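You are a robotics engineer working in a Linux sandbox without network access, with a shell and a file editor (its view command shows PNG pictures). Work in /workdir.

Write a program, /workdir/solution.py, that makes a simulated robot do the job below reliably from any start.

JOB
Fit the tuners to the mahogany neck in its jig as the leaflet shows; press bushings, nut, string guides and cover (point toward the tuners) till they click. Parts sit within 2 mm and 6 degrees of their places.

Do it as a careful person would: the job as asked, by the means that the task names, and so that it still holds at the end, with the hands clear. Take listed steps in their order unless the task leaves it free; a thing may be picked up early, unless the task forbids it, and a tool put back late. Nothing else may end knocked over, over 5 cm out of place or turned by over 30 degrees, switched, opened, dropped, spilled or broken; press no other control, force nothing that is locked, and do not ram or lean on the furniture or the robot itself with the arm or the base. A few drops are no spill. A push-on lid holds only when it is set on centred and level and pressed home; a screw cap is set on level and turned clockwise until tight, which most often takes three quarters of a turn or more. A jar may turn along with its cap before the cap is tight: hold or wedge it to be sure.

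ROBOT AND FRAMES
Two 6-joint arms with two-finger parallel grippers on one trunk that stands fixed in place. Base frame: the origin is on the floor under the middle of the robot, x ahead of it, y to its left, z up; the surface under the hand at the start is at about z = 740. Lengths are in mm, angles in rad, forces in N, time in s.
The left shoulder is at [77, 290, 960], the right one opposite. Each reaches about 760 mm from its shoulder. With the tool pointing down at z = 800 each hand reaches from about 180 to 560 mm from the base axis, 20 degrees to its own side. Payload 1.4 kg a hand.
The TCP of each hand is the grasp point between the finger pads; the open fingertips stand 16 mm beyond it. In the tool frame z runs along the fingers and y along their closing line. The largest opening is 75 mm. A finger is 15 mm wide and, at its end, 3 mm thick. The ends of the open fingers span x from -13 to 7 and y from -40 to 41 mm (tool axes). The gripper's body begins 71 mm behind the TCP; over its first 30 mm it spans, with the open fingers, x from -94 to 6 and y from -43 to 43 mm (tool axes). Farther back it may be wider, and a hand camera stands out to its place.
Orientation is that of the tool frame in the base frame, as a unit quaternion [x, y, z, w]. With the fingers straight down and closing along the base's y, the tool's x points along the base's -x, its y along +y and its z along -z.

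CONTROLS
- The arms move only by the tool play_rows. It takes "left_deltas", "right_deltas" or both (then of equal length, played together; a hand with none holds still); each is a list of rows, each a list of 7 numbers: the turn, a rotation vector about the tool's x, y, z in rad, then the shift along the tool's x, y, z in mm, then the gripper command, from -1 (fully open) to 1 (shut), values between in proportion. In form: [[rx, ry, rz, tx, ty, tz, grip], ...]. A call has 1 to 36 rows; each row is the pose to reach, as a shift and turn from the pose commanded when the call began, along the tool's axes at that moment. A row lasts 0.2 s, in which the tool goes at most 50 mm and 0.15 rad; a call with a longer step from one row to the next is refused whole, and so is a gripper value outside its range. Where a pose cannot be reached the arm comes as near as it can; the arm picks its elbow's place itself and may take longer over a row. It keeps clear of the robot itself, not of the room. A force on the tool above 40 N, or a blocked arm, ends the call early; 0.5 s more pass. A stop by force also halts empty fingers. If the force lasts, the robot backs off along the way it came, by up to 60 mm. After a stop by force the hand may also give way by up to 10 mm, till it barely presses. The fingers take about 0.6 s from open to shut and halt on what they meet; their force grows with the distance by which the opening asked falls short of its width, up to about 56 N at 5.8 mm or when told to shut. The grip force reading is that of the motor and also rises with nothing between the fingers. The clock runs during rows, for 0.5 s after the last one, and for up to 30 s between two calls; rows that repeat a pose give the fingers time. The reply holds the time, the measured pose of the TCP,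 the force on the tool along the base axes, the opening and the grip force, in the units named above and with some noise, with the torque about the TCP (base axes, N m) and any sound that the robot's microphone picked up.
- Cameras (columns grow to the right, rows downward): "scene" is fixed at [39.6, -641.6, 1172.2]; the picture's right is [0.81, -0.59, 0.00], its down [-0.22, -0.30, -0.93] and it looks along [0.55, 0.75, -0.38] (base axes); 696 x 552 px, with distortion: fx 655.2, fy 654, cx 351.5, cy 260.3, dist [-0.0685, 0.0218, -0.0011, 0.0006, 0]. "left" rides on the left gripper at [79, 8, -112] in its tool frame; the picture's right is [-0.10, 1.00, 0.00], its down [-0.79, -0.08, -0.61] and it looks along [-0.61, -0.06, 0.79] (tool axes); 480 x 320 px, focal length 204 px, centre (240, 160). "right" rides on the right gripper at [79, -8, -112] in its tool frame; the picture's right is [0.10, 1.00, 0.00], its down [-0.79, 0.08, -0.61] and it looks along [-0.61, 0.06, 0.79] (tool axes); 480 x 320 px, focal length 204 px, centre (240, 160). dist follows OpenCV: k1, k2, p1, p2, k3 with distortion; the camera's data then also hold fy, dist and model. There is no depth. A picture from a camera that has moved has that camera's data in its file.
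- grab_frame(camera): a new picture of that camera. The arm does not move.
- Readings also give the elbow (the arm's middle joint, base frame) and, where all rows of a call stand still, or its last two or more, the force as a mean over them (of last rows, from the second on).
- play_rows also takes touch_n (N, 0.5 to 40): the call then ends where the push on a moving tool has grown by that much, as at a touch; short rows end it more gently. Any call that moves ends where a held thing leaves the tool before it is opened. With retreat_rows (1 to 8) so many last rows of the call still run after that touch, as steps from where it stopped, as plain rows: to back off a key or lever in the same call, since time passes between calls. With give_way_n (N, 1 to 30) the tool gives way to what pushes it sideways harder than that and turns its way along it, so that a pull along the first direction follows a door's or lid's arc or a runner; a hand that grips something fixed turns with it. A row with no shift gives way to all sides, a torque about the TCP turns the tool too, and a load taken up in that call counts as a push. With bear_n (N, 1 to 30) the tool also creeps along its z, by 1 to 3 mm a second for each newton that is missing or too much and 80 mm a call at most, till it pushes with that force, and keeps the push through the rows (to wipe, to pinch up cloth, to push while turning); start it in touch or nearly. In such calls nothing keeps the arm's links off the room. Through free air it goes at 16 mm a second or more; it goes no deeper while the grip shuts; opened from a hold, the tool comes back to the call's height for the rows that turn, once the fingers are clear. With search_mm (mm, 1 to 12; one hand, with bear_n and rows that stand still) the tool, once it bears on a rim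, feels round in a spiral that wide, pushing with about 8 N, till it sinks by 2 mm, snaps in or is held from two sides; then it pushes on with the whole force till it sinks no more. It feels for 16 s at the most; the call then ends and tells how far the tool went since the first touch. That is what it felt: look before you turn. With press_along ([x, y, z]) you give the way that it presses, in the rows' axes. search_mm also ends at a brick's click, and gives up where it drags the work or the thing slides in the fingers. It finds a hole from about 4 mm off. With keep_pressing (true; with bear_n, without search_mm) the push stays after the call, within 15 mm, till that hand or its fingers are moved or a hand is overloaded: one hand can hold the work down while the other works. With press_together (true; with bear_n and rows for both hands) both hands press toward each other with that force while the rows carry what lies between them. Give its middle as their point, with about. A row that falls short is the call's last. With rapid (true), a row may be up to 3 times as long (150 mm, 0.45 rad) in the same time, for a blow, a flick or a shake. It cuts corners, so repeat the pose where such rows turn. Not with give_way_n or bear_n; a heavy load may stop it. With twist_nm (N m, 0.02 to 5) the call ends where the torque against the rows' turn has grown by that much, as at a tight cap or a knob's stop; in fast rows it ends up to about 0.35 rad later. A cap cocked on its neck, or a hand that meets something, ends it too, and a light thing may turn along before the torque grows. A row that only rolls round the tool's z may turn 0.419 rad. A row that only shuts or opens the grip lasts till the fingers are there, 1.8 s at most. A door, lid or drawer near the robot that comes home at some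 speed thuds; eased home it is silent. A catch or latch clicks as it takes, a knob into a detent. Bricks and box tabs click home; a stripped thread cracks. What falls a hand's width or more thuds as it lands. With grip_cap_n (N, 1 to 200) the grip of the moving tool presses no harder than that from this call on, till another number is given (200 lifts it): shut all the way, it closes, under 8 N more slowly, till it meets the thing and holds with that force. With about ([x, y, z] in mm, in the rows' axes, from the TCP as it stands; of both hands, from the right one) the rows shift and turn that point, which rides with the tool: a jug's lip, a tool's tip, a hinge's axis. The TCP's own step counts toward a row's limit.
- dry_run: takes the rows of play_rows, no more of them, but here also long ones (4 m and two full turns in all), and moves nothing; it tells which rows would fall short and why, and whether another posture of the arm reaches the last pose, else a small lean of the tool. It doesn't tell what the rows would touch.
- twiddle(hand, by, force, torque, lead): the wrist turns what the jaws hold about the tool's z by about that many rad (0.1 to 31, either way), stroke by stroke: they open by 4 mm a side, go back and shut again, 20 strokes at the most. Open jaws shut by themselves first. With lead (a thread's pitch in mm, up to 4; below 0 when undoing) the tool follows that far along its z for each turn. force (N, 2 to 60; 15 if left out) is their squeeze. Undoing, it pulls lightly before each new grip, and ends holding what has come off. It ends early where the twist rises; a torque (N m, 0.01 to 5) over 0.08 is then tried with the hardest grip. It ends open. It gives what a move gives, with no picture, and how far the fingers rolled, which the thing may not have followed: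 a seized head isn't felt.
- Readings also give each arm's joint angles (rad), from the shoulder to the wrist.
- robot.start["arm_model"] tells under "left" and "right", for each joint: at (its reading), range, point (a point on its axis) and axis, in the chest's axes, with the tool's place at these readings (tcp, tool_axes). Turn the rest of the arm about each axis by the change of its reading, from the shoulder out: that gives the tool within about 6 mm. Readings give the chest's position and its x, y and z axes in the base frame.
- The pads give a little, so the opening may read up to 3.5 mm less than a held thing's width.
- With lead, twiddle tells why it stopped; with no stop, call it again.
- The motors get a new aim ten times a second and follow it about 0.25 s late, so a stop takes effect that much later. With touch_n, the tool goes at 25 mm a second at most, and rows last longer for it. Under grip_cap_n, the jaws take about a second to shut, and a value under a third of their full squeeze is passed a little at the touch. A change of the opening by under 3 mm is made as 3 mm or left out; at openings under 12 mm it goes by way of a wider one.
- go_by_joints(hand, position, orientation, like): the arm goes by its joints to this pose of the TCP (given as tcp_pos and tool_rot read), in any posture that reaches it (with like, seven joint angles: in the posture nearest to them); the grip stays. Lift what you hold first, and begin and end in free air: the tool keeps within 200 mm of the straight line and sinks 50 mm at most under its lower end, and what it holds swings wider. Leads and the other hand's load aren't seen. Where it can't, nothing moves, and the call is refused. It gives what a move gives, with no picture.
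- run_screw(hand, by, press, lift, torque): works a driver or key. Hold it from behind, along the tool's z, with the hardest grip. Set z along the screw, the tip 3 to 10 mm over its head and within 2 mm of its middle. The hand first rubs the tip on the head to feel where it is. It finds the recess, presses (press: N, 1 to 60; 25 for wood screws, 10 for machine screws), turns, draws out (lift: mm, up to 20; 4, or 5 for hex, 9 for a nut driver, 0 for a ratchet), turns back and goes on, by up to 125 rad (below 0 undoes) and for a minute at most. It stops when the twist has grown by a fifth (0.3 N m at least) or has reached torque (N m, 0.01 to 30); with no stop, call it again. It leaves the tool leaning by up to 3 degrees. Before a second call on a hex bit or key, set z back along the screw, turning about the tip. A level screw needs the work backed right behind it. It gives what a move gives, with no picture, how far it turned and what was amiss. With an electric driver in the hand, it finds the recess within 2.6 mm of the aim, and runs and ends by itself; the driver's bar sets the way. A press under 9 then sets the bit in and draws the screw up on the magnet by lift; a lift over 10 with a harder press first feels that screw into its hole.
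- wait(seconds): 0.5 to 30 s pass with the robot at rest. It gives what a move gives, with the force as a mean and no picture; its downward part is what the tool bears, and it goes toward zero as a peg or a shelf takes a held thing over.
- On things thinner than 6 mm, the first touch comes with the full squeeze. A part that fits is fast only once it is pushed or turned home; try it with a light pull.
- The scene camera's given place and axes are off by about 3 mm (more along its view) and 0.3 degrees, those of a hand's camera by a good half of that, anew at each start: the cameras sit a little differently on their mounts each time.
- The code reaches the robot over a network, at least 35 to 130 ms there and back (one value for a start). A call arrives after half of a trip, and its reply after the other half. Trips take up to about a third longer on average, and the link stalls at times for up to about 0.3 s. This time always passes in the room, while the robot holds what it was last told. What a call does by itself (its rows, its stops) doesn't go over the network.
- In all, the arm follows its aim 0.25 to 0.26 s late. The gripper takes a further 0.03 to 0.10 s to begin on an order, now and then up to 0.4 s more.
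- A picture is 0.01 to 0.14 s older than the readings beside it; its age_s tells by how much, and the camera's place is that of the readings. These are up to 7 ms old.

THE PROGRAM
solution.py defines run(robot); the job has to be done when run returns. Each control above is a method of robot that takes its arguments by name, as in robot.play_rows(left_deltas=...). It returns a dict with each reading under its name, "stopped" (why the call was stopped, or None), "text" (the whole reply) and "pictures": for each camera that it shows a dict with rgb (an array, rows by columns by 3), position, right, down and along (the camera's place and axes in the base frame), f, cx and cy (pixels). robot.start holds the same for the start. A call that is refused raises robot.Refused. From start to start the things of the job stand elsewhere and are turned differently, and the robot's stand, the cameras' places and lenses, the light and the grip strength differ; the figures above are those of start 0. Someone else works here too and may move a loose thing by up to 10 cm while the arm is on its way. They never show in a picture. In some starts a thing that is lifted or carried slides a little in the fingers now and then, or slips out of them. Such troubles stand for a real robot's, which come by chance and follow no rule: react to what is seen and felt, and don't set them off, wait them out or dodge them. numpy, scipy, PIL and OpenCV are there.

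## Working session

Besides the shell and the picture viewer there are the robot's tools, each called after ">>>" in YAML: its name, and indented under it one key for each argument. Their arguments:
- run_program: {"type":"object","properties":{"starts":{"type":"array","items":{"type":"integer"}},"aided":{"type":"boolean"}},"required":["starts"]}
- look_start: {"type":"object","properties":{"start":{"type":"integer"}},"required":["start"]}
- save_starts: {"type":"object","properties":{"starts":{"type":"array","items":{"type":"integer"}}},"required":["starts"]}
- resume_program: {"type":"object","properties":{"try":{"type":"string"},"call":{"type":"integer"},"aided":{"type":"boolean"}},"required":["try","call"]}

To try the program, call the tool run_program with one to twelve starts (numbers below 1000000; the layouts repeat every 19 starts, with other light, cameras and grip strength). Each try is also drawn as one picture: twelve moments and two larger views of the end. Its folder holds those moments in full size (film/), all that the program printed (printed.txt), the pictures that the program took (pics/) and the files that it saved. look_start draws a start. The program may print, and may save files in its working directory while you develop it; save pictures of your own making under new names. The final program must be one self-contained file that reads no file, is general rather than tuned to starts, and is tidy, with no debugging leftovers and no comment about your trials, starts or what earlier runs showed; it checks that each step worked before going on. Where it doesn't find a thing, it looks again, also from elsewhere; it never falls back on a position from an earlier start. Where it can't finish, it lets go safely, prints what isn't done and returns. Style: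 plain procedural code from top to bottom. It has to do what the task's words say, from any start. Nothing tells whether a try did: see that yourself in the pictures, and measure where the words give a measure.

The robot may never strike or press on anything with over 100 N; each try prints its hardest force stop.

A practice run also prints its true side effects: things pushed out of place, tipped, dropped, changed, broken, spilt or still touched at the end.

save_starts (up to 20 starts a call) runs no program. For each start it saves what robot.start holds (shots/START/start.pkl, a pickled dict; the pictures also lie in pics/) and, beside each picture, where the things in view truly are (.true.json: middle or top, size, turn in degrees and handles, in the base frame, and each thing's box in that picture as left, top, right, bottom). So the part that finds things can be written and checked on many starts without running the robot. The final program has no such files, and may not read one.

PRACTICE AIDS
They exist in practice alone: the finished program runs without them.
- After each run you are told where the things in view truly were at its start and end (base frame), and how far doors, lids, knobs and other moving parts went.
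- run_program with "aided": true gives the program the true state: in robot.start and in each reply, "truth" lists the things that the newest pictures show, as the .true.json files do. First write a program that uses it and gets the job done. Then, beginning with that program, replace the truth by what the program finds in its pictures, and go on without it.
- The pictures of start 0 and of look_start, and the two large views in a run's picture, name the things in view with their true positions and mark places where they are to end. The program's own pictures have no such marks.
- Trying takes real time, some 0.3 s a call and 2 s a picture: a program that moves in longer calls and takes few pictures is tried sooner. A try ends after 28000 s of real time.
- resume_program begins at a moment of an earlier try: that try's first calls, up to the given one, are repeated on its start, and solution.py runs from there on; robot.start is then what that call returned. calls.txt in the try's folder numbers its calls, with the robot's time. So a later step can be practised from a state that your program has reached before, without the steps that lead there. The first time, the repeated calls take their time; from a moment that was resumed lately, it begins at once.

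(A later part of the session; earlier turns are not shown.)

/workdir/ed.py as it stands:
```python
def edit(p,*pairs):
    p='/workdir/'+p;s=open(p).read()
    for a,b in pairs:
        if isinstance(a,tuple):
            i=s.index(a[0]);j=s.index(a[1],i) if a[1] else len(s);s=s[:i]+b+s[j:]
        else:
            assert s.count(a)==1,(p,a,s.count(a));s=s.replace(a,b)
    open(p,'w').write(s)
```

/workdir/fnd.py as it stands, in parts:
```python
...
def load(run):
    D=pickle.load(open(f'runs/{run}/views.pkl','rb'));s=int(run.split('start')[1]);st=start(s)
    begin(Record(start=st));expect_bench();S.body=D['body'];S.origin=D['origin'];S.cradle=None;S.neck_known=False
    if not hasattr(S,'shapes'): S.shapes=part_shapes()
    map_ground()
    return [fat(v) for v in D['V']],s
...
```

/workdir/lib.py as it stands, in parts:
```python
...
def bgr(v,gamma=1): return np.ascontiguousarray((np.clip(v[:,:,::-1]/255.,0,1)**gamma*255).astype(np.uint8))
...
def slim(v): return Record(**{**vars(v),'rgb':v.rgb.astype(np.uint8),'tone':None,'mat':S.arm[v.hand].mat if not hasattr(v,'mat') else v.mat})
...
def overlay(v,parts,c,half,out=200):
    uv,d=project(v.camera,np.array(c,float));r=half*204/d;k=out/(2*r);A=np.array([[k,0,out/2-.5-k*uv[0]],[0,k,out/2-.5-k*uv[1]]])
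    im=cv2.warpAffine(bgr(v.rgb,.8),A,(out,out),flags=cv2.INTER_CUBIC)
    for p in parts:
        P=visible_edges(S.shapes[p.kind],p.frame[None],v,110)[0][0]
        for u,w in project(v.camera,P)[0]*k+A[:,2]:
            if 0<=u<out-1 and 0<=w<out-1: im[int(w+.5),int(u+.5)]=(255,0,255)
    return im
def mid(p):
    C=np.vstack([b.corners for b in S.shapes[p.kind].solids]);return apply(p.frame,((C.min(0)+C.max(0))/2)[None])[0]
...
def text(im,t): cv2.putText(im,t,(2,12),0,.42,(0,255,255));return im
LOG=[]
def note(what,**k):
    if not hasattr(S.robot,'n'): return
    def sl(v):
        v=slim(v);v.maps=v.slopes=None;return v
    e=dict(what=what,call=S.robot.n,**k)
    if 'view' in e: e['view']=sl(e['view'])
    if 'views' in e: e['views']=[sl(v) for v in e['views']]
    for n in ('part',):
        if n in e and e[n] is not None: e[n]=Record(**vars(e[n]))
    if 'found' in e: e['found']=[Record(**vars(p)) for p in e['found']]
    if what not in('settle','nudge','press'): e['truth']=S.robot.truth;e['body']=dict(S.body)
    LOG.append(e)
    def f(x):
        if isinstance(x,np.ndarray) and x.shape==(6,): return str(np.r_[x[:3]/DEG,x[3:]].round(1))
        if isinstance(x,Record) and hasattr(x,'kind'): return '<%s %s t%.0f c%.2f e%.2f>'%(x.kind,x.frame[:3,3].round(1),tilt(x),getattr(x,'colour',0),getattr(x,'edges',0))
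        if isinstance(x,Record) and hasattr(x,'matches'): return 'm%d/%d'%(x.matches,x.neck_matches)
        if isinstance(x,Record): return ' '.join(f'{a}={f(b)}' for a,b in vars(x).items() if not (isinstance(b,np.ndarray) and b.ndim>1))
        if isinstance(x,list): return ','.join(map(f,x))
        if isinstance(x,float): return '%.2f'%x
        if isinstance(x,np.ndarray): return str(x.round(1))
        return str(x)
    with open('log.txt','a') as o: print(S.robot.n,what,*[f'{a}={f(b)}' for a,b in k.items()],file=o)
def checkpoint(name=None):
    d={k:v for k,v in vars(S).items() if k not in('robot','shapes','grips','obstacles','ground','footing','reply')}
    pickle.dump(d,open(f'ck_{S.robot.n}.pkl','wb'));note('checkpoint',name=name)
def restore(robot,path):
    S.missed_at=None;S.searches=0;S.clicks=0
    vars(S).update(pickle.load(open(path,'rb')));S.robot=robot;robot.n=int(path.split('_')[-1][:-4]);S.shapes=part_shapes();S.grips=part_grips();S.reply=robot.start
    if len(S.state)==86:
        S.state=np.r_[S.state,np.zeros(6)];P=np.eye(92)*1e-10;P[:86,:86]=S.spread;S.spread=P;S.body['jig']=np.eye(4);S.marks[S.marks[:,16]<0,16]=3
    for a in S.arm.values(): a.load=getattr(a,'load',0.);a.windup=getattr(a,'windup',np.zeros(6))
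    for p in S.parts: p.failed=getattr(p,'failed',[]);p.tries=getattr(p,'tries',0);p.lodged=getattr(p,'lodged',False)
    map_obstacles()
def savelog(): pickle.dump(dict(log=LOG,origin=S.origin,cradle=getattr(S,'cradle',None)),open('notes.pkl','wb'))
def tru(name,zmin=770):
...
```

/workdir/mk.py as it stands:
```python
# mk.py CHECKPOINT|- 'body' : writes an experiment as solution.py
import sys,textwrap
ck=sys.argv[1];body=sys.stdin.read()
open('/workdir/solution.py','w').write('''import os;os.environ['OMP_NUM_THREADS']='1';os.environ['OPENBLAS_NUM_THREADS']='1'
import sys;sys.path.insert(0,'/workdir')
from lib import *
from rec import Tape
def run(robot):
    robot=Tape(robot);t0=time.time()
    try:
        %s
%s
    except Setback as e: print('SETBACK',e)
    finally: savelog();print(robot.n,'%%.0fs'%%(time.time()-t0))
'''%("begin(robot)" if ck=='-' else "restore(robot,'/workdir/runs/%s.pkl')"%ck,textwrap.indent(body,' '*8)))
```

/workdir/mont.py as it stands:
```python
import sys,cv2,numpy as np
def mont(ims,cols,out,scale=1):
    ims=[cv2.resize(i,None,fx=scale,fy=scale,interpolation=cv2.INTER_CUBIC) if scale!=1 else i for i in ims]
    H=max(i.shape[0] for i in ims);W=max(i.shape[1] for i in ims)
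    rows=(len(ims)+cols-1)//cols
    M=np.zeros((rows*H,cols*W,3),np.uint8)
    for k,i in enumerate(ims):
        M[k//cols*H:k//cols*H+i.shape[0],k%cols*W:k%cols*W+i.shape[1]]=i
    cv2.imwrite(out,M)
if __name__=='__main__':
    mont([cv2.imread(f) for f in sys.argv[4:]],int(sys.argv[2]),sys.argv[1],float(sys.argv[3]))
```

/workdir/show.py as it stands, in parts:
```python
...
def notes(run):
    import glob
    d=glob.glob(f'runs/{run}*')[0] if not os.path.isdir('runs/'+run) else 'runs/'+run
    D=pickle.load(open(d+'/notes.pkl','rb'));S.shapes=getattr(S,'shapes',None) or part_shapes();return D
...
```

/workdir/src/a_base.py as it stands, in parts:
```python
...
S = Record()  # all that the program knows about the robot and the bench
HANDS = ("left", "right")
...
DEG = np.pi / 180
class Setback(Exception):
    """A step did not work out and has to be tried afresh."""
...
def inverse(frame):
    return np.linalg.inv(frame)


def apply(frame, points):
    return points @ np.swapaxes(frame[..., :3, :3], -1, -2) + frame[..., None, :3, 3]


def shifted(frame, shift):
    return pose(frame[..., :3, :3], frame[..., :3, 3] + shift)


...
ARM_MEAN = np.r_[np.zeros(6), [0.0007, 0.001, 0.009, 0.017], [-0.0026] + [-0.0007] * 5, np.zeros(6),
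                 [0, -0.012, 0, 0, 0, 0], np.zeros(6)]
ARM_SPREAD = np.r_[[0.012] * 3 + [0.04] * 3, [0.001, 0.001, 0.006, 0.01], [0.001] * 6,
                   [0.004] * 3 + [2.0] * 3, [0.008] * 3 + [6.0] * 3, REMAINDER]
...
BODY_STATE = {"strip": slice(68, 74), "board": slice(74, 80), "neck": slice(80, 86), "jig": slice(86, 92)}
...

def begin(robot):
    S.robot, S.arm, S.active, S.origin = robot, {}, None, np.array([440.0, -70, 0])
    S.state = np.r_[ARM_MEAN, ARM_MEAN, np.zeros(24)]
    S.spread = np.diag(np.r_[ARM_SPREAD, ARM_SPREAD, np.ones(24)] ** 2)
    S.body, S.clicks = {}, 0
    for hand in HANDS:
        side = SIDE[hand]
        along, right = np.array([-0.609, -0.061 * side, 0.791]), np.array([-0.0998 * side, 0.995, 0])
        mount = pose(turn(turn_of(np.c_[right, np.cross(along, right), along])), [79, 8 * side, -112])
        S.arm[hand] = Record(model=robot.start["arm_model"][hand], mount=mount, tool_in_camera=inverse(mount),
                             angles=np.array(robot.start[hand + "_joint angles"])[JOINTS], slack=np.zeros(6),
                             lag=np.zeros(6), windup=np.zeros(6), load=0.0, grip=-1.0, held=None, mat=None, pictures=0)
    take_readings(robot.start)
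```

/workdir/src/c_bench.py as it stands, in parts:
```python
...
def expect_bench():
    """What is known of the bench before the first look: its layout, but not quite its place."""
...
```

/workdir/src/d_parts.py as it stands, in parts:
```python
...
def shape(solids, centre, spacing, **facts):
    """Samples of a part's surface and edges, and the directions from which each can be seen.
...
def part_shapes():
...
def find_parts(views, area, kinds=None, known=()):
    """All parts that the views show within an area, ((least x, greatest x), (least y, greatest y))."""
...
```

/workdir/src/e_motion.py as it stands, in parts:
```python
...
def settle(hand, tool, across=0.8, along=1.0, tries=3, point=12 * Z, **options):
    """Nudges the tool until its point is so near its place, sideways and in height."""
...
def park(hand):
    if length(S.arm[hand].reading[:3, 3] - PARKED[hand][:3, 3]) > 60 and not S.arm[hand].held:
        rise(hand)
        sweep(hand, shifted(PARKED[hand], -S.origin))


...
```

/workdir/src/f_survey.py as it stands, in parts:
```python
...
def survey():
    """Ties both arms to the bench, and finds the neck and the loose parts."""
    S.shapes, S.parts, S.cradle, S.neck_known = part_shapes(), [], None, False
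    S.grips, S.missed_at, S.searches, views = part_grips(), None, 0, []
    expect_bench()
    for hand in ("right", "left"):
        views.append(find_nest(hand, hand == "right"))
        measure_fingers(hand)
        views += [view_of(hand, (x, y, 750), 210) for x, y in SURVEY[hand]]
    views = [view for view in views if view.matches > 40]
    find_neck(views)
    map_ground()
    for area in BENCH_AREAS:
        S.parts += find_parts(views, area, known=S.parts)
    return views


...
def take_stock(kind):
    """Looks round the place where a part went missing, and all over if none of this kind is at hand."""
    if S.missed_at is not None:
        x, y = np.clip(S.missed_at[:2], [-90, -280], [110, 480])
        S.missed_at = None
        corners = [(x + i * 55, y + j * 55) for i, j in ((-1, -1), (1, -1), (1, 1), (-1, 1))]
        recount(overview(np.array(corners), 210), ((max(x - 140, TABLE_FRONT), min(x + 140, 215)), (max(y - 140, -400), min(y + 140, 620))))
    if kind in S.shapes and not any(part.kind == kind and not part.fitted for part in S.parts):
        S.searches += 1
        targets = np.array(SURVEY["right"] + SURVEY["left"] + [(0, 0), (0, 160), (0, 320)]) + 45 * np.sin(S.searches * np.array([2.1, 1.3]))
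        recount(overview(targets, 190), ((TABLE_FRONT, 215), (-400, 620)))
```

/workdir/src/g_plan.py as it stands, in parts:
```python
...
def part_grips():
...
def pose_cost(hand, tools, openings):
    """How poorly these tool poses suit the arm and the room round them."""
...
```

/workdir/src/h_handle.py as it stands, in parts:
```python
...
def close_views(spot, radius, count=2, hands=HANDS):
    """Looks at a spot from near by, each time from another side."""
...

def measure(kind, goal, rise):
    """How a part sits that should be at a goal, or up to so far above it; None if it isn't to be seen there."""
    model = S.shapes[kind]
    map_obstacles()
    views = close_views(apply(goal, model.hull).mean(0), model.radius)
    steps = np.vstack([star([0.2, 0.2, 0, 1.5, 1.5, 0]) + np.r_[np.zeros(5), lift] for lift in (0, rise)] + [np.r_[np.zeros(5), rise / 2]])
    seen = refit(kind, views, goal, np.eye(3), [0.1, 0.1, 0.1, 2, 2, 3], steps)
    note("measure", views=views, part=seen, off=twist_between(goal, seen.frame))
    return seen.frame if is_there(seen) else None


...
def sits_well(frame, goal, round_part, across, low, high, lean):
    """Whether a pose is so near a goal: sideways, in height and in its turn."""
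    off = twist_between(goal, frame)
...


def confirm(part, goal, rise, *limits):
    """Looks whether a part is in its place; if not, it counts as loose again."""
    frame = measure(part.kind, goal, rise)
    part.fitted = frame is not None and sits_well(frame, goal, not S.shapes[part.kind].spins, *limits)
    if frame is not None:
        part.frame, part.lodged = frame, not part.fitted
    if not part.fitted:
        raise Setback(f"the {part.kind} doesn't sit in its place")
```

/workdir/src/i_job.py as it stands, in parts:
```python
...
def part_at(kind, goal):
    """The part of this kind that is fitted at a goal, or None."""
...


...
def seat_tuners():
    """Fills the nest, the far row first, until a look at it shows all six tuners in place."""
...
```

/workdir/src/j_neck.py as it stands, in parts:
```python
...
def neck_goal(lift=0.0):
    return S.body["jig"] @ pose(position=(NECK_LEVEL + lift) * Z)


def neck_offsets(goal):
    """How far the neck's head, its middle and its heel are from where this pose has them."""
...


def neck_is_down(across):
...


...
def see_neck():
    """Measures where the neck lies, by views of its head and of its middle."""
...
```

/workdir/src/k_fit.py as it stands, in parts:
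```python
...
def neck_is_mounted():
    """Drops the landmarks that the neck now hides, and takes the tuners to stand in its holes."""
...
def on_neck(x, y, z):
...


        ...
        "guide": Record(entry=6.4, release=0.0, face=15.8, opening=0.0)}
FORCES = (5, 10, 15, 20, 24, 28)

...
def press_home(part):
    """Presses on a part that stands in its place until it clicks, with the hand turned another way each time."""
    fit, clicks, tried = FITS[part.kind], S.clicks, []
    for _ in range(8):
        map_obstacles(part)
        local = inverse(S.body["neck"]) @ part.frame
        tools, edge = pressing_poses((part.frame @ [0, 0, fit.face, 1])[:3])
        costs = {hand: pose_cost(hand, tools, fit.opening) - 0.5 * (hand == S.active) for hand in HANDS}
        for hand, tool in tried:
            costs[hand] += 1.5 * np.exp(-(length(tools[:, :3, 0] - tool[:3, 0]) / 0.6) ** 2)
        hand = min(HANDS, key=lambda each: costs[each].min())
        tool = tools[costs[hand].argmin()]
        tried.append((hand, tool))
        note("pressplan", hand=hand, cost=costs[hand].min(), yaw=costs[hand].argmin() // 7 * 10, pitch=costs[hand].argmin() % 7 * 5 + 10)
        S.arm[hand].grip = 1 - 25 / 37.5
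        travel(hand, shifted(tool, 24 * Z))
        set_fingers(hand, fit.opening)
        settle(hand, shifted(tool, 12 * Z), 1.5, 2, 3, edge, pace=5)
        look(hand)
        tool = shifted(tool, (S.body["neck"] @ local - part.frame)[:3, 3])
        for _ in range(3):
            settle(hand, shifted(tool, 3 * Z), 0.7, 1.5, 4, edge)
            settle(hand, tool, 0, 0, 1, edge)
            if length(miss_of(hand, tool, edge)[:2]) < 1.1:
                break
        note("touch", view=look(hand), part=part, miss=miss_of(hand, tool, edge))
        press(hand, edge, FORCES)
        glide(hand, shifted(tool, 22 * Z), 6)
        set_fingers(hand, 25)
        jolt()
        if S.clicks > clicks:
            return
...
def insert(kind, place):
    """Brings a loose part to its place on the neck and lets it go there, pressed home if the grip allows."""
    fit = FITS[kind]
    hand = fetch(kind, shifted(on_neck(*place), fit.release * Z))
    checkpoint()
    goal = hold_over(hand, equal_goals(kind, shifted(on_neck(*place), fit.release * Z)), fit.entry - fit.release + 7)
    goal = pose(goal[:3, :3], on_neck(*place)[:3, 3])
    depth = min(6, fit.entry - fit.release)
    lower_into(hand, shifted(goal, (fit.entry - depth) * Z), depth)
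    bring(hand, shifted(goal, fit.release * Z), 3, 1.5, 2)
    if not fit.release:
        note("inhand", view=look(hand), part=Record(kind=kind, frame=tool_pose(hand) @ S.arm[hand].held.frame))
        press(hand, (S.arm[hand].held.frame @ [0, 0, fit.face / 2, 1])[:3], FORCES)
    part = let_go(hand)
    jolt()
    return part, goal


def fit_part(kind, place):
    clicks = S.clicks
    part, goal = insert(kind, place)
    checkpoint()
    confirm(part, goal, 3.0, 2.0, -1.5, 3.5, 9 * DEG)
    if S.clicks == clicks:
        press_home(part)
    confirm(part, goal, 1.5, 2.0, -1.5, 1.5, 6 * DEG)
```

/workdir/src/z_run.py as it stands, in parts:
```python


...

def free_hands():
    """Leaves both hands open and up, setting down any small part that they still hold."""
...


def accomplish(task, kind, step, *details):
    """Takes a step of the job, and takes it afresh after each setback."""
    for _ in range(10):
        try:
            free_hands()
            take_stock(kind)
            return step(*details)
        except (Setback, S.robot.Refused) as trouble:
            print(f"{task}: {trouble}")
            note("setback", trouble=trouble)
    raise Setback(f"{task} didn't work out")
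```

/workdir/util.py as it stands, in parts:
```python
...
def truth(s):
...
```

```bash
cd /workdir && cat src/c_bench.py; cat show.py; cat rec.py
```

```text
# ---------------------------------------------------------------- the bench and its landmarks

TABLE, TABLE_FRONT = 740.0, -210.0
# Slabs as (body, centre x, centre y, half width, half length, top).
SLABS = {"jig": ("jig", 0, 239.2, 52, 316.3, 754), "nest": ("jig", 0, 0, 35.8, 62.1, 765),
         "cork": ("jig", 0, 518, 36, 26, 770), "strip": ("strip", 0, 0, 24, 260, 749),
         "board": ("board", 0, 0, 130, 75, 749)}
# Surfaces whose edges are landmarks: the colour channel that falls across the edge, the least and
# greatest tone (red, blue, brightness) just inside it, and whether only its far edges will do.
SURFACES = {"jig": (1, 0, 0, 0.25, -9, -0.1, 9, -0.03, 9, 0), "nest": (-1, 0, 1, -9, 0.35, -9, 9, 9, 9, 0),
            "cork": (1, 0, 0, 0.45, -9, -0.4, 9, 9, 9, 0), "strip": (1, 0, 0, 0.36, -9, -0.8, 9, 9, 0.45, 0),
            "board": (1, 0, 0, 0.36, -9, -0.8, 9, 9, 0.45, 0), "mahogany": (1, 0, 0, 0.6, -9, -1.1, 9, 9, 0.3, 0),
            "fret": (1, 0, 0, 0.15, -0.2, -0.3, 0.7, 0.4, 9, 0), "rosewood": (0, -1, 0, 0.2, -0.05, -1.7, 0.9, 0.6, -0.3, 1)}

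# The neck's frame has its origin under the headstock, midway between the middle post holes.
HEAD_TOP, FINGERBOARD_TOP, NECK_END = 14.0, 26.0, 545.2
POSTS = [(x, y) for y in (-40, 0, 40) for x in (21, -21)]
GUIDE_HOLES = [(19, 70.2), (-19, 70.2)]
CAVITY = (4.0, 63, 85)  # half width, from, to
NUT_EDGE = 105.9
HEAD_SIDE = [(0, -72.2), (38.7, -61), (37.2, -20), (36.7, 20), (36.5, 50), (35, 62), (32.5, 73), (28.7, 83), (24, 93)]


def outline_marks(body, surface, corners, spacing, closed=True):
    """Landmarks along a level outline that has the surface on its left, seen from above."""
    corners, rows = np.array(corners, float), []
    for start, end in zip(corners, np.roll(corners, -1, 0) if closed else corners[1:]):
        count = max(round(length(end - start) / spacing), 1)
        for share in (np.arange(count) + 0.5) / count:
            rows.append(np.r_[start + share * (end - start), unit(end - start), SURFACES[surface],
                              list(BODY_STATE).index(body)])
    return np.array(rows)


def rectangle(x, y, wide, long, height):
    return [[x + i * wide, y + j * long, height] for i, j in ((-1, -1), (1, -1), (1, 1), (-1, 1))]


def circle(x, y, radius, height, count):
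    angles, reach = np.arange(count) * 2 * np.pi / count, radius / np.cos(np.pi / count)
    return np.c_[x + reach * np.cos(angles), y + reach * np.sin(angles), np.full(count, height)]


def bench_marks():
    return np.vstack([outline_marks(body, name, rectangle(*slab), 4 if name == "nest" else 6)
                      for name, (body, *slab) in SLABS.items()])


def neck_half_width(y):
    return 21.5 + (y - NUT_EDGE) * 6 / (NECK_END - NUT_EDGE)


def neck_marks():
    side = [(x, y, HEAD_TOP) for x, y in HEAD_SIDE]
    holes = [circle(x, y, 4.8, HEAD_TOP, 12) for x, y in POSTS] + [circle(x, y, 2.25, HEAD_TOP, 8) for x, y in GUIDE_HOLES]
    holes.append(rectangle(0, (CAVITY[1] + CAVITY[2]) / 2, CAVITY[0], (CAVITY[2] - CAVITY[1]) / 2, HEAD_TOP))
    frets = NUT_EDGE + 610 * (1 - 2 ** (-np.arange(22) / 12))
    marks = [outline_marks("neck", "mahogany", [(-x, y, z) for x, y, z in side[:0:-1]] + side, 5, False)]
    marks += [outline_marks("neck", "mahogany", hole[::-1], 3) for hole in holes]
    marks += [outline_marks("neck", "fret", [(-15 * k, y - 1.3 * k, FINGERBOARD_TOP + 0.6), (15 * k, y - 1.3 * k, FINGERBOARD_TOP + 0.6)], 8, False)
              for y in frets[1:] for k in (1, -1)]
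    marks += [outline_marks("neck", "fret", circle(0, frets[n - 1:n + 1].mean(), 3.5, FINGERBOARD_TOP, 8), 9) for n in (3, 5, 7, 9, 15, 17, 19)]
    marks.append(outline_marks("neck", "rosewood", [(k * neck_half_width(y), y, FINGERBOARD_TOP) for k, y in (
        (1, NUT_EDGE), (1, NECK_END), (-1, NECK_END), (-1, NUT_EDGE))], 7, False))
    return np.vstack(marks)


def expect_body(name, frame, spread, pivot=(0, 0, 0)):
    """Starts over with a body that is thought to lie about here."""
    part = BODY_STATE[name]
    S.body[name], S.state[part], S.spread[part], S.spread[:, part] = frame, 0, 0, 0
    disturb(name, spread, pivot)


def disturb(name, spread, pivot=(0, 0, 0)):
    """Allows that a body may have been turned about a point of it, and shifted, by so much."""
    part, modes = BODY_STATE[name], np.eye(6)
    modes[3:, :3] = np.cross(S.body[name][:3, :3] @ pivot, np.eye(3)).T
    S.spread[part, part] += modes * np.square(spread) @ modes.T


def match_marks(view, camera, points, tangents, marks, reach):
    """Seeks each landmark across its edge; gives its error in pixels and whether it was found."""
    pixels, normals, _, _ = edge_geometry(camera, points, tangents)
    steps = np.arange(-np.ceil(reach.max()) - 3, np.ceil(reach.max()) + 3.1, 0.5)
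    line = pixels[:, None] + normals[:, None] * steps[:, None]
    channel = np.sum(sample(view.rgb, line) * marks[:, None, 6:9], -1)
    tone = np.roll(sample(view.tone, line), 3, 1)
    fall = np.roll(channel, 2, 1) - np.roll(channel, -2, 1)
    good = np.all((tone > marks[:, None, 9:12]) & (tone < marks[:, None, 12:15]), -1) & (fall > 10)
    inner, outer = np.roll(channel, 3, 1), np.roll(channel, -4, 1)
    good &= (inner - outer > 0.2 * np.maximum(abs(inner), abs(outer))) & (abs(steps) <= reach[:, None])
    good &= sample(view.mask, line, cv2.INTER_NEAREST) == 0
    error, merit = best_peaks(fall, good * fall * np.exp(-(steps / reach[:, None]) ** 2), steps)
    return error, merit > 0


def locate(view, widest=9.0):
    """Corrects the camera's pose and the filter by the landmarks in a picture.

    The landmarks that are surest come first; as they pin the pose down, the others come in reach.
    """
    arm, names = S.arm[view.hand], list(BODY_STATE)
    modes = np.zeros((30, STATE_SIZE))
    modes[:6, ARM_STATE[view.hand]] = error_modes(view.hand, arm.reading, arm.angles, arm.slack)
    modes[6:, 68:] = np.eye(24)
    prior = inverse(modes @ S.spread @ modes.T + 1e-12 * np.eye(30))
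    start = true_camera(view.hand, arm.reading, arm.angles, arm.slack)
    hub = (start @ inverse(arm.mount))[:3, 3]
    twists, normal, marks = np.zeros(30), prior, S.marks
    owner = marks[:, 16].astype(int)
    for stage in range(8):
        camera = twisted(start, twists[:6], hub)
        frames = np.array([twisted(S.body[name], twists[6 + 6 * k:12 + 6 * k]) for k, name in enumerate(names)])[owner]
        points = np.einsum("nij,nj->ni", frames[:, :3, :3], marks[:, :3]) + frames[:, :3, 3]
        tangents = np.einsum("nij,nj->ni", frames[:, :3, :3], marks[:, 3:6])
        pixels, _, gain, depth = edge_geometry(camera, points, tangents)
        slopes = np.zeros((len(marks), 30))
        slopes[:, :6] = -np.c_[np.cross(points - hub, gain), gain]
        for k in range(4):
            slopes[:, 6 + 6 * k:12 + 6 * k] = np.c_[np.cross(points - frames[:, :3, 3], gain), gain] * (owner == k)[:, None]
        doubt = np.sqrt(np.sum(slopes @ inverse(normal) * slopes, 1))
        seen = (depth > 30) & (depth < 480) & np.all((pixels > 3) & (pixels < (476, 316)), 1) & (doubt < widest)
        outward = np.cross(tangents, Z)
        seen &= (np.sum(gain * outward, 1) > 0.25) & (sample(view.mask, pixels, cv2.INTER_NEAREST) == 0)
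        seen &= (marks[:, 15] == 0) | (np.sum(outward * (points - camera[:3, 3]), 1) > 0)
        if seen.sum() < 8:
            return view
        reach = np.maximum(3 * doubt[seen], max(5 - stage / 2, 2))
        error, found = match_marks(view, camera, points[seen], tangents[seen], marks[seen], reach)
        slopes, error, scale = slopes[seen][found], error[found], np.maximum(reach[found] / 6, 0.3)
        step = np.zeros(30)
        for _ in range(4):
            weight = (0.02 if stage < 4 else 0.15) / (scale**2 + (error - slopes @ step) ** 2)
            normal = prior + slopes.T * weight @ slopes
            step = np.linalg.solve(normal, slopes.T @ (weight * error) - prior @ twists)
        twists += step
        if stage >= 4 and reach.max() < 4 and abs(slopes @ step).max(initial=0) < 0.3:
            break
    matched = owner[seen][found][abs(error - slopes @ step) < 0.7]
    view.matches, view.neck_matches = len(matched), np.sum(matched == names.index("neck"))
    if view.matches < 25:
        return view
    spreading = S.spread @ modes.T @ prior
    S.state += spreading @ twists
    S.spread -= spreading @ (inverse(prior) - inverse(normal)) @ spreading.T
    S.spread = (S.spread + S.spread.T) / 2
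    for name in names:
        S.body[name], S.state[BODY_STATE[name]] = twisted(S.body[name], S.state[BODY_STATE[name]]), 0
    view.camera = true_camera(view.hand, arm.reading, arm.angles, arm.slack)
    return view


def look(hand):
    return locate(snap(hand))


def nest_in(view):
    """The middle of the blue nest in the bench frame as this view has it, or None."""
    blue = ((view.tone[..., 1] > 0.35) & (view.tone[..., 2] > -1.1) & (view.tone[..., 0] < 0.05)).astype(np.uint8)
    count, labels, stats, _ = cv2.connectedComponentsWithStats(cv2.morphologyEx(blue, cv2.MORPH_OPEN, np.ones((3, 3))))
    if count < 2 or stats[1:, 4].max() < 150:
        return None
    points = on_level(view.camera, np.argwhere(labels == 1 + stats[1:, 4].argmax())[:, ::-1], 762)
    return np.percentile(points, [2, 98], axis=0).mean(0) * [1, 1, 0]


def anchor(view):
    """Ties this arm's errors to the nest, which the view has to show whole."""
    arm, middle = S.arm[view.hand], nest_in(view)
    if middle is None:
        raise Setback("the nest isn't in view")
    modes = np.zeros((6, STATE_SIZE))
    modes[:, ARM_STATE[view.hand]] = error_modes(view.hand, arm.reading, arm.angles, arm.slack)
    lever = middle + 762 * Z - (view.camera @ inverse(arm.mount))[:3, 3]
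    sight = middle + 762 * Z - view.camera[:3, 3]
    slopes = (np.eye(3) - np.outer(sight / sight[2], Z))[:2] @ np.c_[np.cross(np.eye(3), lever).T, np.eye(3)] @ modes
    gain = S.spread @ slopes.T @ inverse(slopes @ S.spread @ slopes.T + 9 * np.eye(2))
    S.state -= gain @ middle[:2]
    S.spread -= gain @ slopes @ S.spread
    return locate(view)


def expect_bench():
    """What is known of the bench before the first look: its layout, but not quite its place."""
    S.marks = bench_marks()
    expect_body("strip", pose(position=(-129.5, 187.5, 0)), [1e-5, 1e-5, 0.02, 7, 7, 0.01])
    expect_body("board", pose(position=(0, -187, 0)), [1e-5, 1e-5, 0.05, 8, 8, 0.01])
    expect_body("neck", pose(position=(132, 0, 0)), [1e-5] * 6)
    expect_body("jig", np.eye(4), [1e-5] * 6)
    for axis in (25, 26):
        both = np.array([axis, axis + 34])
        S.spread[np.ix_(both, both)] += 20.0**2
from lib import *
def notes(run):
    import glob
    d=glob.glob(f'runs/{run}*')[0] if not os.path.isdir('runs/'+run) else 'runs/'+run
    D=pickle.load(open(d+'/notes.pkl','rb'));S.shapes=getattr(S,'shapes',None) or part_shapes();return D
import os
if __name__=='__main__':
    D=notes(sys.argv[1]);sel=sys.argv[2].split(',');lo,hi=(int(a) for a in sys.argv[3:5]) if len(sys.argv)>4 else (0,1e9);ims=[]
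    full=os.environ.get('FULL');sz=int(os.environ.get('SZ',220))
    for e in D['log']:
        if not(e['what'] in sel or str(e['call']) in sel or sel==['all']) or not lo<=e['call']<=hi: continue
        for v in e.get('views',[e['view']] if 'view' in e else []):
            P=e.get('found') or ([e['part']] if e.get('part') is not None else [])
            if full or not P: im=bgr(v.rgb,.8)
            else: im=overlay(v,[] if os.environ.get('RAW') else P,mid(P[0]),S.shapes[P[0].kind].radius*(.75 if 'tuner' in P[0].kind else 1)+8,sz)
            ims.append(text(im,'%d %s'%(e['call'],e['what'])))
    mont(ims,3 if ims[0].shape[1]>400 else min(len(ims),1400//sz),'v/a.png')
# development: a stand-in for the robot that counts calls and keeps the truth
class Tape:
    def __init__(s,robot):
        s.r=robot;s.start=robot.start;s.Refused=robot.Refused;s.n=0;s.truth=robot.start.get('truth')
    def __getattr__(s,name):
        f=getattr(s.r,name)
        def g(**k):
            s.n+=1;r=f(**k)
            if r.get('truth'): s.truth=r['truth']
            x=[l for l in r['text'].split('\n') if l and not l.startswith(('left_','right_','chest','time_s','left joints','right joints','head pan','truth','pictures'))]
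            if name not in('grab_frame',) and x and 'every row is in reach' not in x[0]:
                with open('log.txt','a') as o: print(s.n,'  >>',name,' | '.join(x)[:400],file=o)
            return r
        return g
```

```bash
cd /workdir; ls; ls v | head -50
```

```text
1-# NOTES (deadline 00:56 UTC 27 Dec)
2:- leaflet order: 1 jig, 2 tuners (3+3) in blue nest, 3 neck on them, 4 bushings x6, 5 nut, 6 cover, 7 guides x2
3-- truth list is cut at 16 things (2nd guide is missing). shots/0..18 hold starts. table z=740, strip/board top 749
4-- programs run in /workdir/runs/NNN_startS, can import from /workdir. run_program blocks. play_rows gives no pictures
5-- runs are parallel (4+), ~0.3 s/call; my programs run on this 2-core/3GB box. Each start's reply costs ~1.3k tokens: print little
--
__pycache__
ba0.py
ba1.py
ba2.pkl
ba2.py
ba3.pkl
ba3.py
crops.py
dev.py
dims.py
ed.py
exp_tuner.py
fing.py
fnd.py
km.pkl
km.py
km2.py
lib.py
mk.py
mont.py
nk.py
pics
plot.py
rec.py
runs
shots
show.py
simarm.py
solution.py
src
start0
t.py
t2.py
t3.py
t4.py
util.py
v
a.png
b.png
c.png
```

```bash
cd /workdir && python - <<'E'
import cv2,glob
print(glob.glob('shots/0/pics/*'))
im=cv2.imread('shots/0/pics/000_scene.png') if glob.glob('shots/0/pics/000_scene.png') else None
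print(im.shape)
cv2.imwrite('v/a.png',cv2.resize(im,None,fx=2,fy=2,interpolation=cv2.INTER_CUBIC))
E
python - <<'E'
import sys;sys.path.insert(0,'/workdir')
import os;os.chdir('/workdir')
from lib import *
D=pickle.load(open('runs/017_start0/notes.pkl','rb'))
print([(e['what'],len(e.get('views',[]))) for e in D['log'] if 'views' in e][:5])
E
```

```text
['shots/0/pics/000_scene.png', 'shots/0/pics/000_left.json', 'shots/0/pics/000_left.png', 'shots/0/pics/000_scene.json', 'shots/0/pics/000_scene.true.json', 'shots/0/pics/000_right.true.json', 'shots/0/pics/000_right.png', 'shots/0/pics/000_left.true.json', 'shots/0/pics/000_right.json']
(552, 696, 3)
[('inspect', 2), ('inspect', 2)]
```

View /workdir/v/a.png

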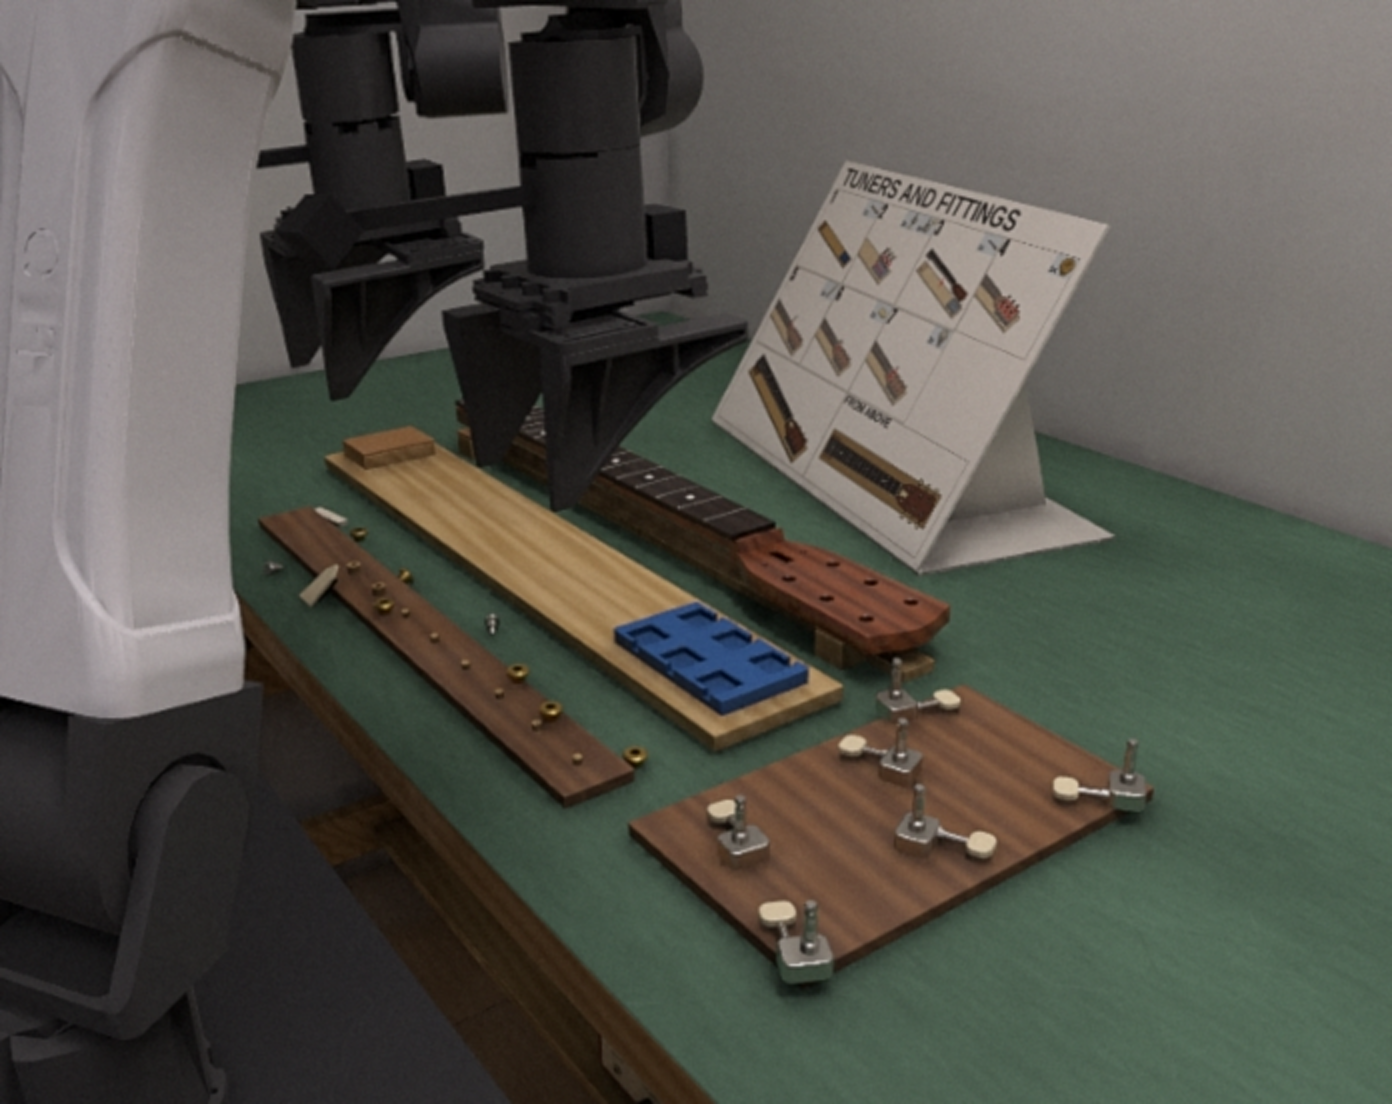

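```bash
cd /workdir && cp -r src src_bak_044 && python - <<'E'
from ed import edit
edit('src/k_fit.py',
('FORCES = (5, 10, 15, 20, 24, 28)','FORCES = (5, 10, 15, 20, 24, 28, 31, 34)'),
('''        costs = {hand: pose_cost(hand, tools, fit.opening) - 0.5 * (hand == S.active) for hand in HANDS}
''','''        costs = {hand: pose_cost(hand, tools, fit.opening) - 0.5 * (hand == S.active) for hand in HANDS}
'''),
('''            settle(hand, shifted(tool, 3 * Z), 0.7, 1.5, 4, edge)
            settle(hand, tool, 0, 0, 1, edge)
''','''            settle(hand, shifted(tool, 6 * Z), 0.7, 1.5, 4, edge)
            settle(hand, tool, 0, 0, 1, edge)
'''),
(('def fit_part(kind, place):',None),'''def fit_part(kind, place):
    clicks = S.clicks
    part, goal = insert(kind, place)
    if S.clicks == clicks:
        confirm(part, goal, 3.0, 2.0, -1.5, 3.5, 9 * DEG)
        press_home(part)
    confirm(part, goal, 1.5, 2.0, -1.5, 1.5, 6 * DEG)
    drop_covered_marks(part)


def drop_covered_marks(part):
    """Drops the neck's landmarks under a fitted part."""
    hull = apply(inverse(S.body["neck"]) @ part.frame, S.shapes[part.kind].hull)[:, :2]
    covered = np.all((S.marks[:, :2] > hull.min(0) - 1.5) & (S.marks[:, :2] < hull.max(0) + 1.5), 1)
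    S.marks = S.marks[~(covered & (S.marks[:, 16] == list(BODY_STATE).index("neck")))]
'''),
('''    checkpoint()
    goal = hold_over''','''    goal = hold_over'''),
)
edit('src/h_handle.py',
(('def confirm(part, goal, rise, *limits):',None),'''def confirm(part, goal, rise, *limits):
    """Looks whether a part is in its place, and once more if it doesn't seem so; if not, it counts as loose again."""
    for count in (2, 4):
        frame = measure(part.kind, goal, rise, count)
        part.fitted = frame is not None and sits_well(frame, goal, not S.shapes[part.kind].spins, *limits)
        part.frame, part.lodged = part.frame if frame is None else frame, frame is not None and not part.fitted
        if part.fitted:
            return
    raise Setback(f"the {part.kind} doesn't sit in its place")
'''),
('def measure(kind, goal, rise):','def measure(kind, goal, rise, count):'),
('''    views = close_views(apply(goal, model.hull).mean(0), model.radius)
    steps''','''    views = close_views(apply(goal, model.hull).mean(0), model.radius, count)
    steps'''),
)
edit('src/a_base.py',
('''    S.robot, S.arm, S.active, S.origin = robot, {}, None, np.array([440.0, -70, 0])
    S.state = np.r_[ARM_MEAN, ARM_MEAN, np.zeros(24)]
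    S.spread = np.diag(np.r_[ARM_SPREAD, ARM_SPREAD, np.ones(24)] ** 2)
    S.body, S.clicks = {}, 0
''','''    S.robot, S.arm, S.active, S.origin = robot, {}, None, np.array([440.0, -70, 0])
    S.clicks, S.missed_at, S.searches = 0, None, 0
    forget()
'''),
('''def begin(robot):''','''def forget():
    """Starts the filter afresh."""
    S.state, S.body = np.r_[ARM_MEAN, ARM_MEAN, np.zeros(24)], {}
    S.spread = np.diag(np.r_[ARM_SPREAD, ARM_SPREAD, np.ones(24)] ** 2)


def begin(robot):'''))
edit('src/f_survey.py',
('''    S.shapes, S.parts, S.cradle, S.neck_known = part_shapes(), [], None, False
    S.grips, S.missed_at, S.searches, views = part_grips(), None, 0, []
    expect_bench()
''','''    S.parts, S.cradle, S.neck_known, views = [], None, False, []
    forget()
    expect_bench()
'''),
('''        S.parts += find_parts(views, area, known=S.parts)
    return views
''','''        S.parts += find_parts(views, area, known=S.parts)
    note("survey", views=views, found=S.parts)
'''),
('''    if kind in S.shapes and not any(''','''    if kind in S.shapes and not any('''))
edit('src/z_run.py',
(('def accomplish(task',None),'''def accomplish(task, kind, step, *details):
    """Takes a step of the job, and takes it afresh after each setback."""
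    for _ in range(10):
        try:
            free_hands()
            take_stock(kind)
            step(*details)
            checkpoint(task)
            return
        except (Setback, S.robot.Refused) as trouble:
            print(f"{task}: {trouble}")
            note("setback", trouble=trouble)
    raise Setback(f"{task} didn't work out")


PUSH_FITS = [*(("bushing", (x, y, 8.1)) for x, y in POSTS), ("nut", (0, 103.3, 20)), ("cover", (0, 74, 7.9)),
             *(("guide", (x, y, 7.6)) for x, y in GUIDE_HOLES)]


def do_job():
    if not S.neck_known:
        accomplish("the survey", None, survey)
    if not getattr(S, "mounted", False):
        seat_tuners()
        accomplish("the neck", None, mount_neck)
        neck_is_mounted()
        S.mounted = True
        checkpoint("mounted")
    for kind, place in PUSH_FITS:
        if not part_at(kind, on_neck(*place)):
            accomplish(f"a {kind}", kind, fit_part, kind, place)
    see_neck()
    print("neck", neck_is_down(2), neck_offsets(neck_goal()).round(1).tolist())


def run(robot):
    begin(robot)
    S.shapes, S.neck_known = part_shapes(), False
    S.grips = part_grips()
    work()


def work():
    try:
        do_job()
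    except Setback as trouble:
        print(f"Not done: {trouble}")
    for hand in HANDS:
        park(hand)
'''))
E
grep -n "def map_ground" -A32 src/d_parts.py; grep -n "def part_shapes" -A75 src/d_parts.py
```

```text
182:def map_ground():
183-    S.ground = np.full(MAP_SIZE, TABLE, np.float32)
184-    for outline, _, _, _ in ground_blocks():
185-        fill(S.ground, (outline[:, :2] - MAP_CORNER)[:, ::-1], float(outline[:, 2].mean()))
186-    S.footing = cv2.erode(S.ground, np.ones((3, 3)))
187-
188-
189-def ground_at(points, ground=None):
190-    cells = np.clip((points[..., :2] - MAP_CORNER + 0.5).astype(int), 0, np.subtract(MAP_SIZE, 1))
191-    return (S.ground if ground is None else ground)[cells[..., 0], cells[..., 1]]
192-
193-
194-def silhouette(camera, points):
195-    """Pixels of a convex set of points, cut off where it passes behind the camera."""
196-    depth = project(camera, points)[1] - 15
197-    front, back = np.nonzero((depth[:, None] > 0) & (depth[None] <= 0))
198-    cuts = points[front] + (points[back] - points[front]) * (depth[front] / (depth[front] - depth[back]))[:, None]
199-    return project(camera, np.vstack([points[depth > 0], cuts]))[0]
200-
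201-
202-def evidence(view):
203-    """For each material, a map of how well each pixel speaks for it rather than for the bare bench."""
204-    if getattr(view, "maps", None) is not None:
205-        return view.maps
206-    labels = np.zeros(PICTURE, np.uint8)
207-    for outline, foot, top, side in ground_blocks():
208-        for points, name in ((np.vstack([outline, outline * [1, 1, 0] + foot * Z]), side), (outline, top)):
209-            pixels = silhouette(view.camera, points)
210-            if len(pixels):
211-                fill(labels, pixels, list(BACKDROP).index(name))
212-    table = np.array(list(BACKDROP.values()), np.float32)[labels]
213-    mean = cv2.GaussianBlur(table[..., :3], (0, 0), 1.1)
214-    variance = cv2.GaussianBlur(table[..., :3] ** 2 + table[..., 3:] ** 2, (0, 0), 1.1) - mean**2
122:def part_shapes():
123-    bushing = [turned_solid(BRASS, [(4.55, 0), (4.55, 5.9)]), turned_solid(BRASS, [(7.04, 5.9), (7.04, 7.8), (6.5, 9)]),
124-               turned_solid(DARK, [(3.1, -0.08), (3.1, 9.08)])]
125-    guide = [turned_solid(STEEL, [(1.3, 0), (1.85, 0.8), (1.85, 6.4)]), turned_solid(STEEL, [(3.5, 6.4), (3.5, 12.5)]),
126-             turned_solid(STEEL, [(5.65, 12.5), (5.65, 15.8)])]
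127-    nut = [block(IVORY, 0, 0, 21.5, 2.45, 0, 9.6)]
128-    cover = [block(DARK, 0, 0, 3.7, 10.65, 0, 6.1),
129-             solid(IVORY, [(0, -21.1), (7.1, -13.9), (10.6, 15), (-10.6, 15), (-7.1, -13.9)], [(1, 6.1), (1, 8.95)])]
130-    rolled_nut = [(x, *np.array(up)[[0, 2]]) for x in (-0.25, 0, 0.25) for up in tipped(range(-60, 91, 30))]
131-    return {
132-        "far tuner": tuner_shape(-6.0), "near tuner": tuner_shape(6.0),
133-        "bushing": shape(bushing, (0, 0, 6), 1.2, weight=(0, 0, 6), spins=0, colour=BRASS, scatter=4,
134-                         rests=[(Z, 20), (*tipped((63,)), 42)],
135-                         attitudes=attitudes(tipped((0, 63, 180)), tipped((15, 30, 45, 80, 95, 115, 135, 158)), range(0, 360, 15))),
136-        "guide": shape(guide, (0, 0, 10), 1.1, weight=(0, 0, 11.5), spins=0, colour=STEEL, scatter=6, rests=[(*tipped((73,)), 40)],
137-                       attitudes=attitudes(tipped((73, 180)), tipped((0, 20, 40, 57, 90, 108, 128, 155)), range(0, 360, 12))),
138-        "nut": shape(nut, (0, 0, 5), 1.8, weight=(0, 0, 5), spins=2, colour=IVORY, scatter=10, rests=[(Z, 16), (Y, 36), (-Y, 36)],
139-                     attitudes=attitudes([Y, Z], rolled_nut, range(0, 180, 5))),
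140-        "cover": shape(cover, (0, 0, 7.5), 1.7, weight=(0, 0, 6), spins=1, colour=IVORY, scatter=6,
141-                       rests=[(Z, 14), *((up, 60) for up in tipped((38, -38)))],
142-                       attitudes=attitudes([Z, -Z], tipped((14, 28, 42, 60), range(0, 360, 45)), range(0, 360, 10))),
143-    }
144-
145-
146-# ---------------------------------------------------------------- finding parts in pictures
147-
148-MAP_CORNER, MAP_SIZE = np.array([-330, -450]), (660, 1130)
149-# Tones of the surfaces behind the parts, and how far they vary.
150-BACKDROP = {"mat": (0, 0, 0, 0.035, 0.035, 0.14), "wood": (0.53, -0.08, -0.2, 0.05, 0.06, 0.16),
151-            "jig": (0.43, -0.18, 0.45, 0.04, 0.07, 0.16), "nest": (-0.2, 0.62, -0.1, 0.1, 0.1, 0.2),
152-            "mahogany": (0.7, -0.06, -0.2, 0.08, 0.07, 0.2), "dim": (0.55, -0.15, -0.7, 0.16, 0.2, 0.4),
153-            "any": (0.3, 0, 0, 2, 2, 2)}
154-
155-
156-def ground_blocks():
157-    """What parts may rest on, as (outline of the top, backdrop of top and sides), from low to high."""
158-    blocks = [(np.array(rectangle(x, 0, 1000, 2000, TABLE)), TABLE, "any", "any") for x in (TABLE_FRONT - 998, 1215)]
159-    for name, top, side in (("strip", "wood", "dim"), ("board", "wood", "dim"), ("jig", "jig", "dim"),
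160-                            ("nest", "nest", "nest"), ("cork", "dim", "dim")):
161-        body, *slab = SLABS[name]
162-        frame = S.body[body]
163-        blocks.append((apply(frame, np.array(rectangle(*slab))), 754 if slab[-1] > 754 else TABLE, top, side))
164-        if name == "strip":
165-            blocks += [(apply(frame, circle(*peg, 8)), 749, "jig", "dim") for peg in PEGS]
166-    head = [(k * x, y, HEAD_TOP) for k in (1, -1) for x, y in HEAD_SIDE] + [(k * 22, NUT_EDGE, HEAD_TOP) for k in (1, -1)]
167-    shank = [(k * neck_half_width(y), y, FINGERBOARD_TOP) for k in (1, -1) for y in (NUT_EDGE, NECK_END)]
168-    if S.cradle is not None:
169-        blocks.append((apply(S.cradle, np.array(rectangle(0, 235, 34, 312, 0))), TABLE, "any", "any"))
170-    if S.neck_known:
171-        neck = S.body["neck"]
172-        tops = ((head, "mahogany"), (rectangle(0, 101.5, 21.5, 4.4, 22), "dim"), (shank, "any"), (rectangle(0, 121, 21.5, 15, FINGERBOARD_TOP), "dim"))
173-        blocks += [(apply(neck, np.array(outline)), neck[2, 3] + 13 * (name == "dim"), name, "dim" if name == "dim" else "any") for outline, name in tops]
174-    return blocks
175-
176-
177-def fill(image, pixels, value):
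178-    hull = cv2.convexHull(np.round(np.clip(pixels, -9e3, 9e3) * 16).astype(np.int32))
179-    cv2.fillConvexPoly(image, hull, value, shift=4)
180-
181-
182-def map_ground():
183-    S.ground = np.full(MAP_SIZE, TABLE, np.float32)
184-    for outline, _, _, _ in ground_blocks():
185-        fill(S.ground, (outline[:, :2] - MAP_CORNER)[:, ::-1], float(outline[:, 2].mean()))
186-    S.footing = cv2.erode(S.ground, np.ones((3, 3)))
187-
188-
189-def ground_at(points, ground=None):
190-    cells = np.clip((points[..., :2] - MAP_CORNER + 0.5).astype(int), 0, np.subtract(MAP_SIZE, 1))
191-    return (S.ground if ground is None else ground)[cells[..., 0], cells[..., 1]]
192-
193-
194-def silhouette(camera, points):
195-    """Pixels of a convex set of points, cut off where it passes behind the camera."""
196-    depth = project(camera, points)[1] - 15
197-    front, back = np.nonzero((depth[:, None] > 0) & (depth[None] <= 0))
```

```bash
cd /workdir && df -h . | tail -1; du -sh runs; free -m | head -2; python - <<'E'
from ed import edit
edit('lib.py',
("    LOG.append(e)\n","""    if what not in('settle','nudge','press'):
        with open('notes.pkls','ab') as o: pickle.dump(e,o)
"""),
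("""        v=slim(v);v.maps=v.slopes=None;return v
""","""        v=slim(v);v.maps=v.slopes=None;v.rgb=cv2.imencode('.png',v.rgb)[1];v.mask=cv2.imencode('.png',v.mask)[1];return v
"""),
("def savelog(): pickle.dump(dict(log=LOG,origin=S.origin,cradle=getattr(S,'cradle',None)),open('notes.pkl','wb'))",
"""def savelog(): pickle.dump(dict(log=[],origin=S.origin,cradle=getattr(S,'cradle',None)),open('notes.pkl','wb'))
def entries(run,keep=lambda e:True):
    import os
    d='/workdir/runs/'+run if os.path.isdir('/workdir/runs/'+run) else glob.glob(f'/workdir/runs/{run}*')[0]
    f=open(d+'/notes.pkls','rb');S.shapes=getattr(S,'shapes',None) or part_shapes()
    while True:
        try: e=pickle.load(f)
        except EOFError: return
        if not keep(e): continue
        for v in e.get('views',[e['view']] if 'view' in e else []): v.rgb=cv2.imdecode(v.rgb,-1);v.mask=cv2.imdecode(v.mask,-1)
        yield e"""),
("S.missed_at=None;S.searches=0;S.clicks=0","S.missed_at=None;S.searches=0;S.clicks=0;S.neck_known=True"))
open('show.py','w').write('''from lib import *
import os
sel=sys.argv[2].split(',');lo,hi=(int(a) for a in sys.argv[3:5]) if len(sys.argv)>4 else (0,1e9);ims=[]
full=os.environ.get('FULL');sz=int(os.environ.get('SZ',220))
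for e in entries(sys.argv[1],lambda e:(e['what'] in sel or str(e['call']) in sel or sel==['all']) and lo<=e['call']<=hi):
    for v in e.get('views',[e['view']] if 'view' in e else []):
        P=e.get('found') or ([e['part']] if e.get('part') is not None else [])
        if full or not P: im=bgr(v.rgb,.8)
        else: im=overlay(v,[] if os.environ.get('RAW') else P,mid(P[0]),S.shapes[P[0].kind].radius*(.75 if 'tuner' in P[0].kind else 1)+int(os.environ.get('PAD',8)),sz)
        ims.append(text(im,'%d %s'%(e['call'],e['what'])))
mont(ims,3 if max(i.shape[1] for i in ims)>400 else min(len(ims),1400//sz),'v/a.png')
''')
edit('src/z_run.py',('''    S.shapes, S.neck_known = part_shapes(), False
    S.grips = part_grips()
''',''))
edit('src/a_base.py',('''    forget()
    for hand''','''    S.shapes, S.neck_known = part_shapes(), False
    S.grips = part_grips()
    forget()
    for hand'''))
E
python mk.py - <<'E'
work()
E
```

```text
/dev/vda        252G  4.3G   77G   6% /
1.1G	runs
               total        used        free      shared  buff/cache   available
Mem:            3984         313        3598          13         296        3671
```

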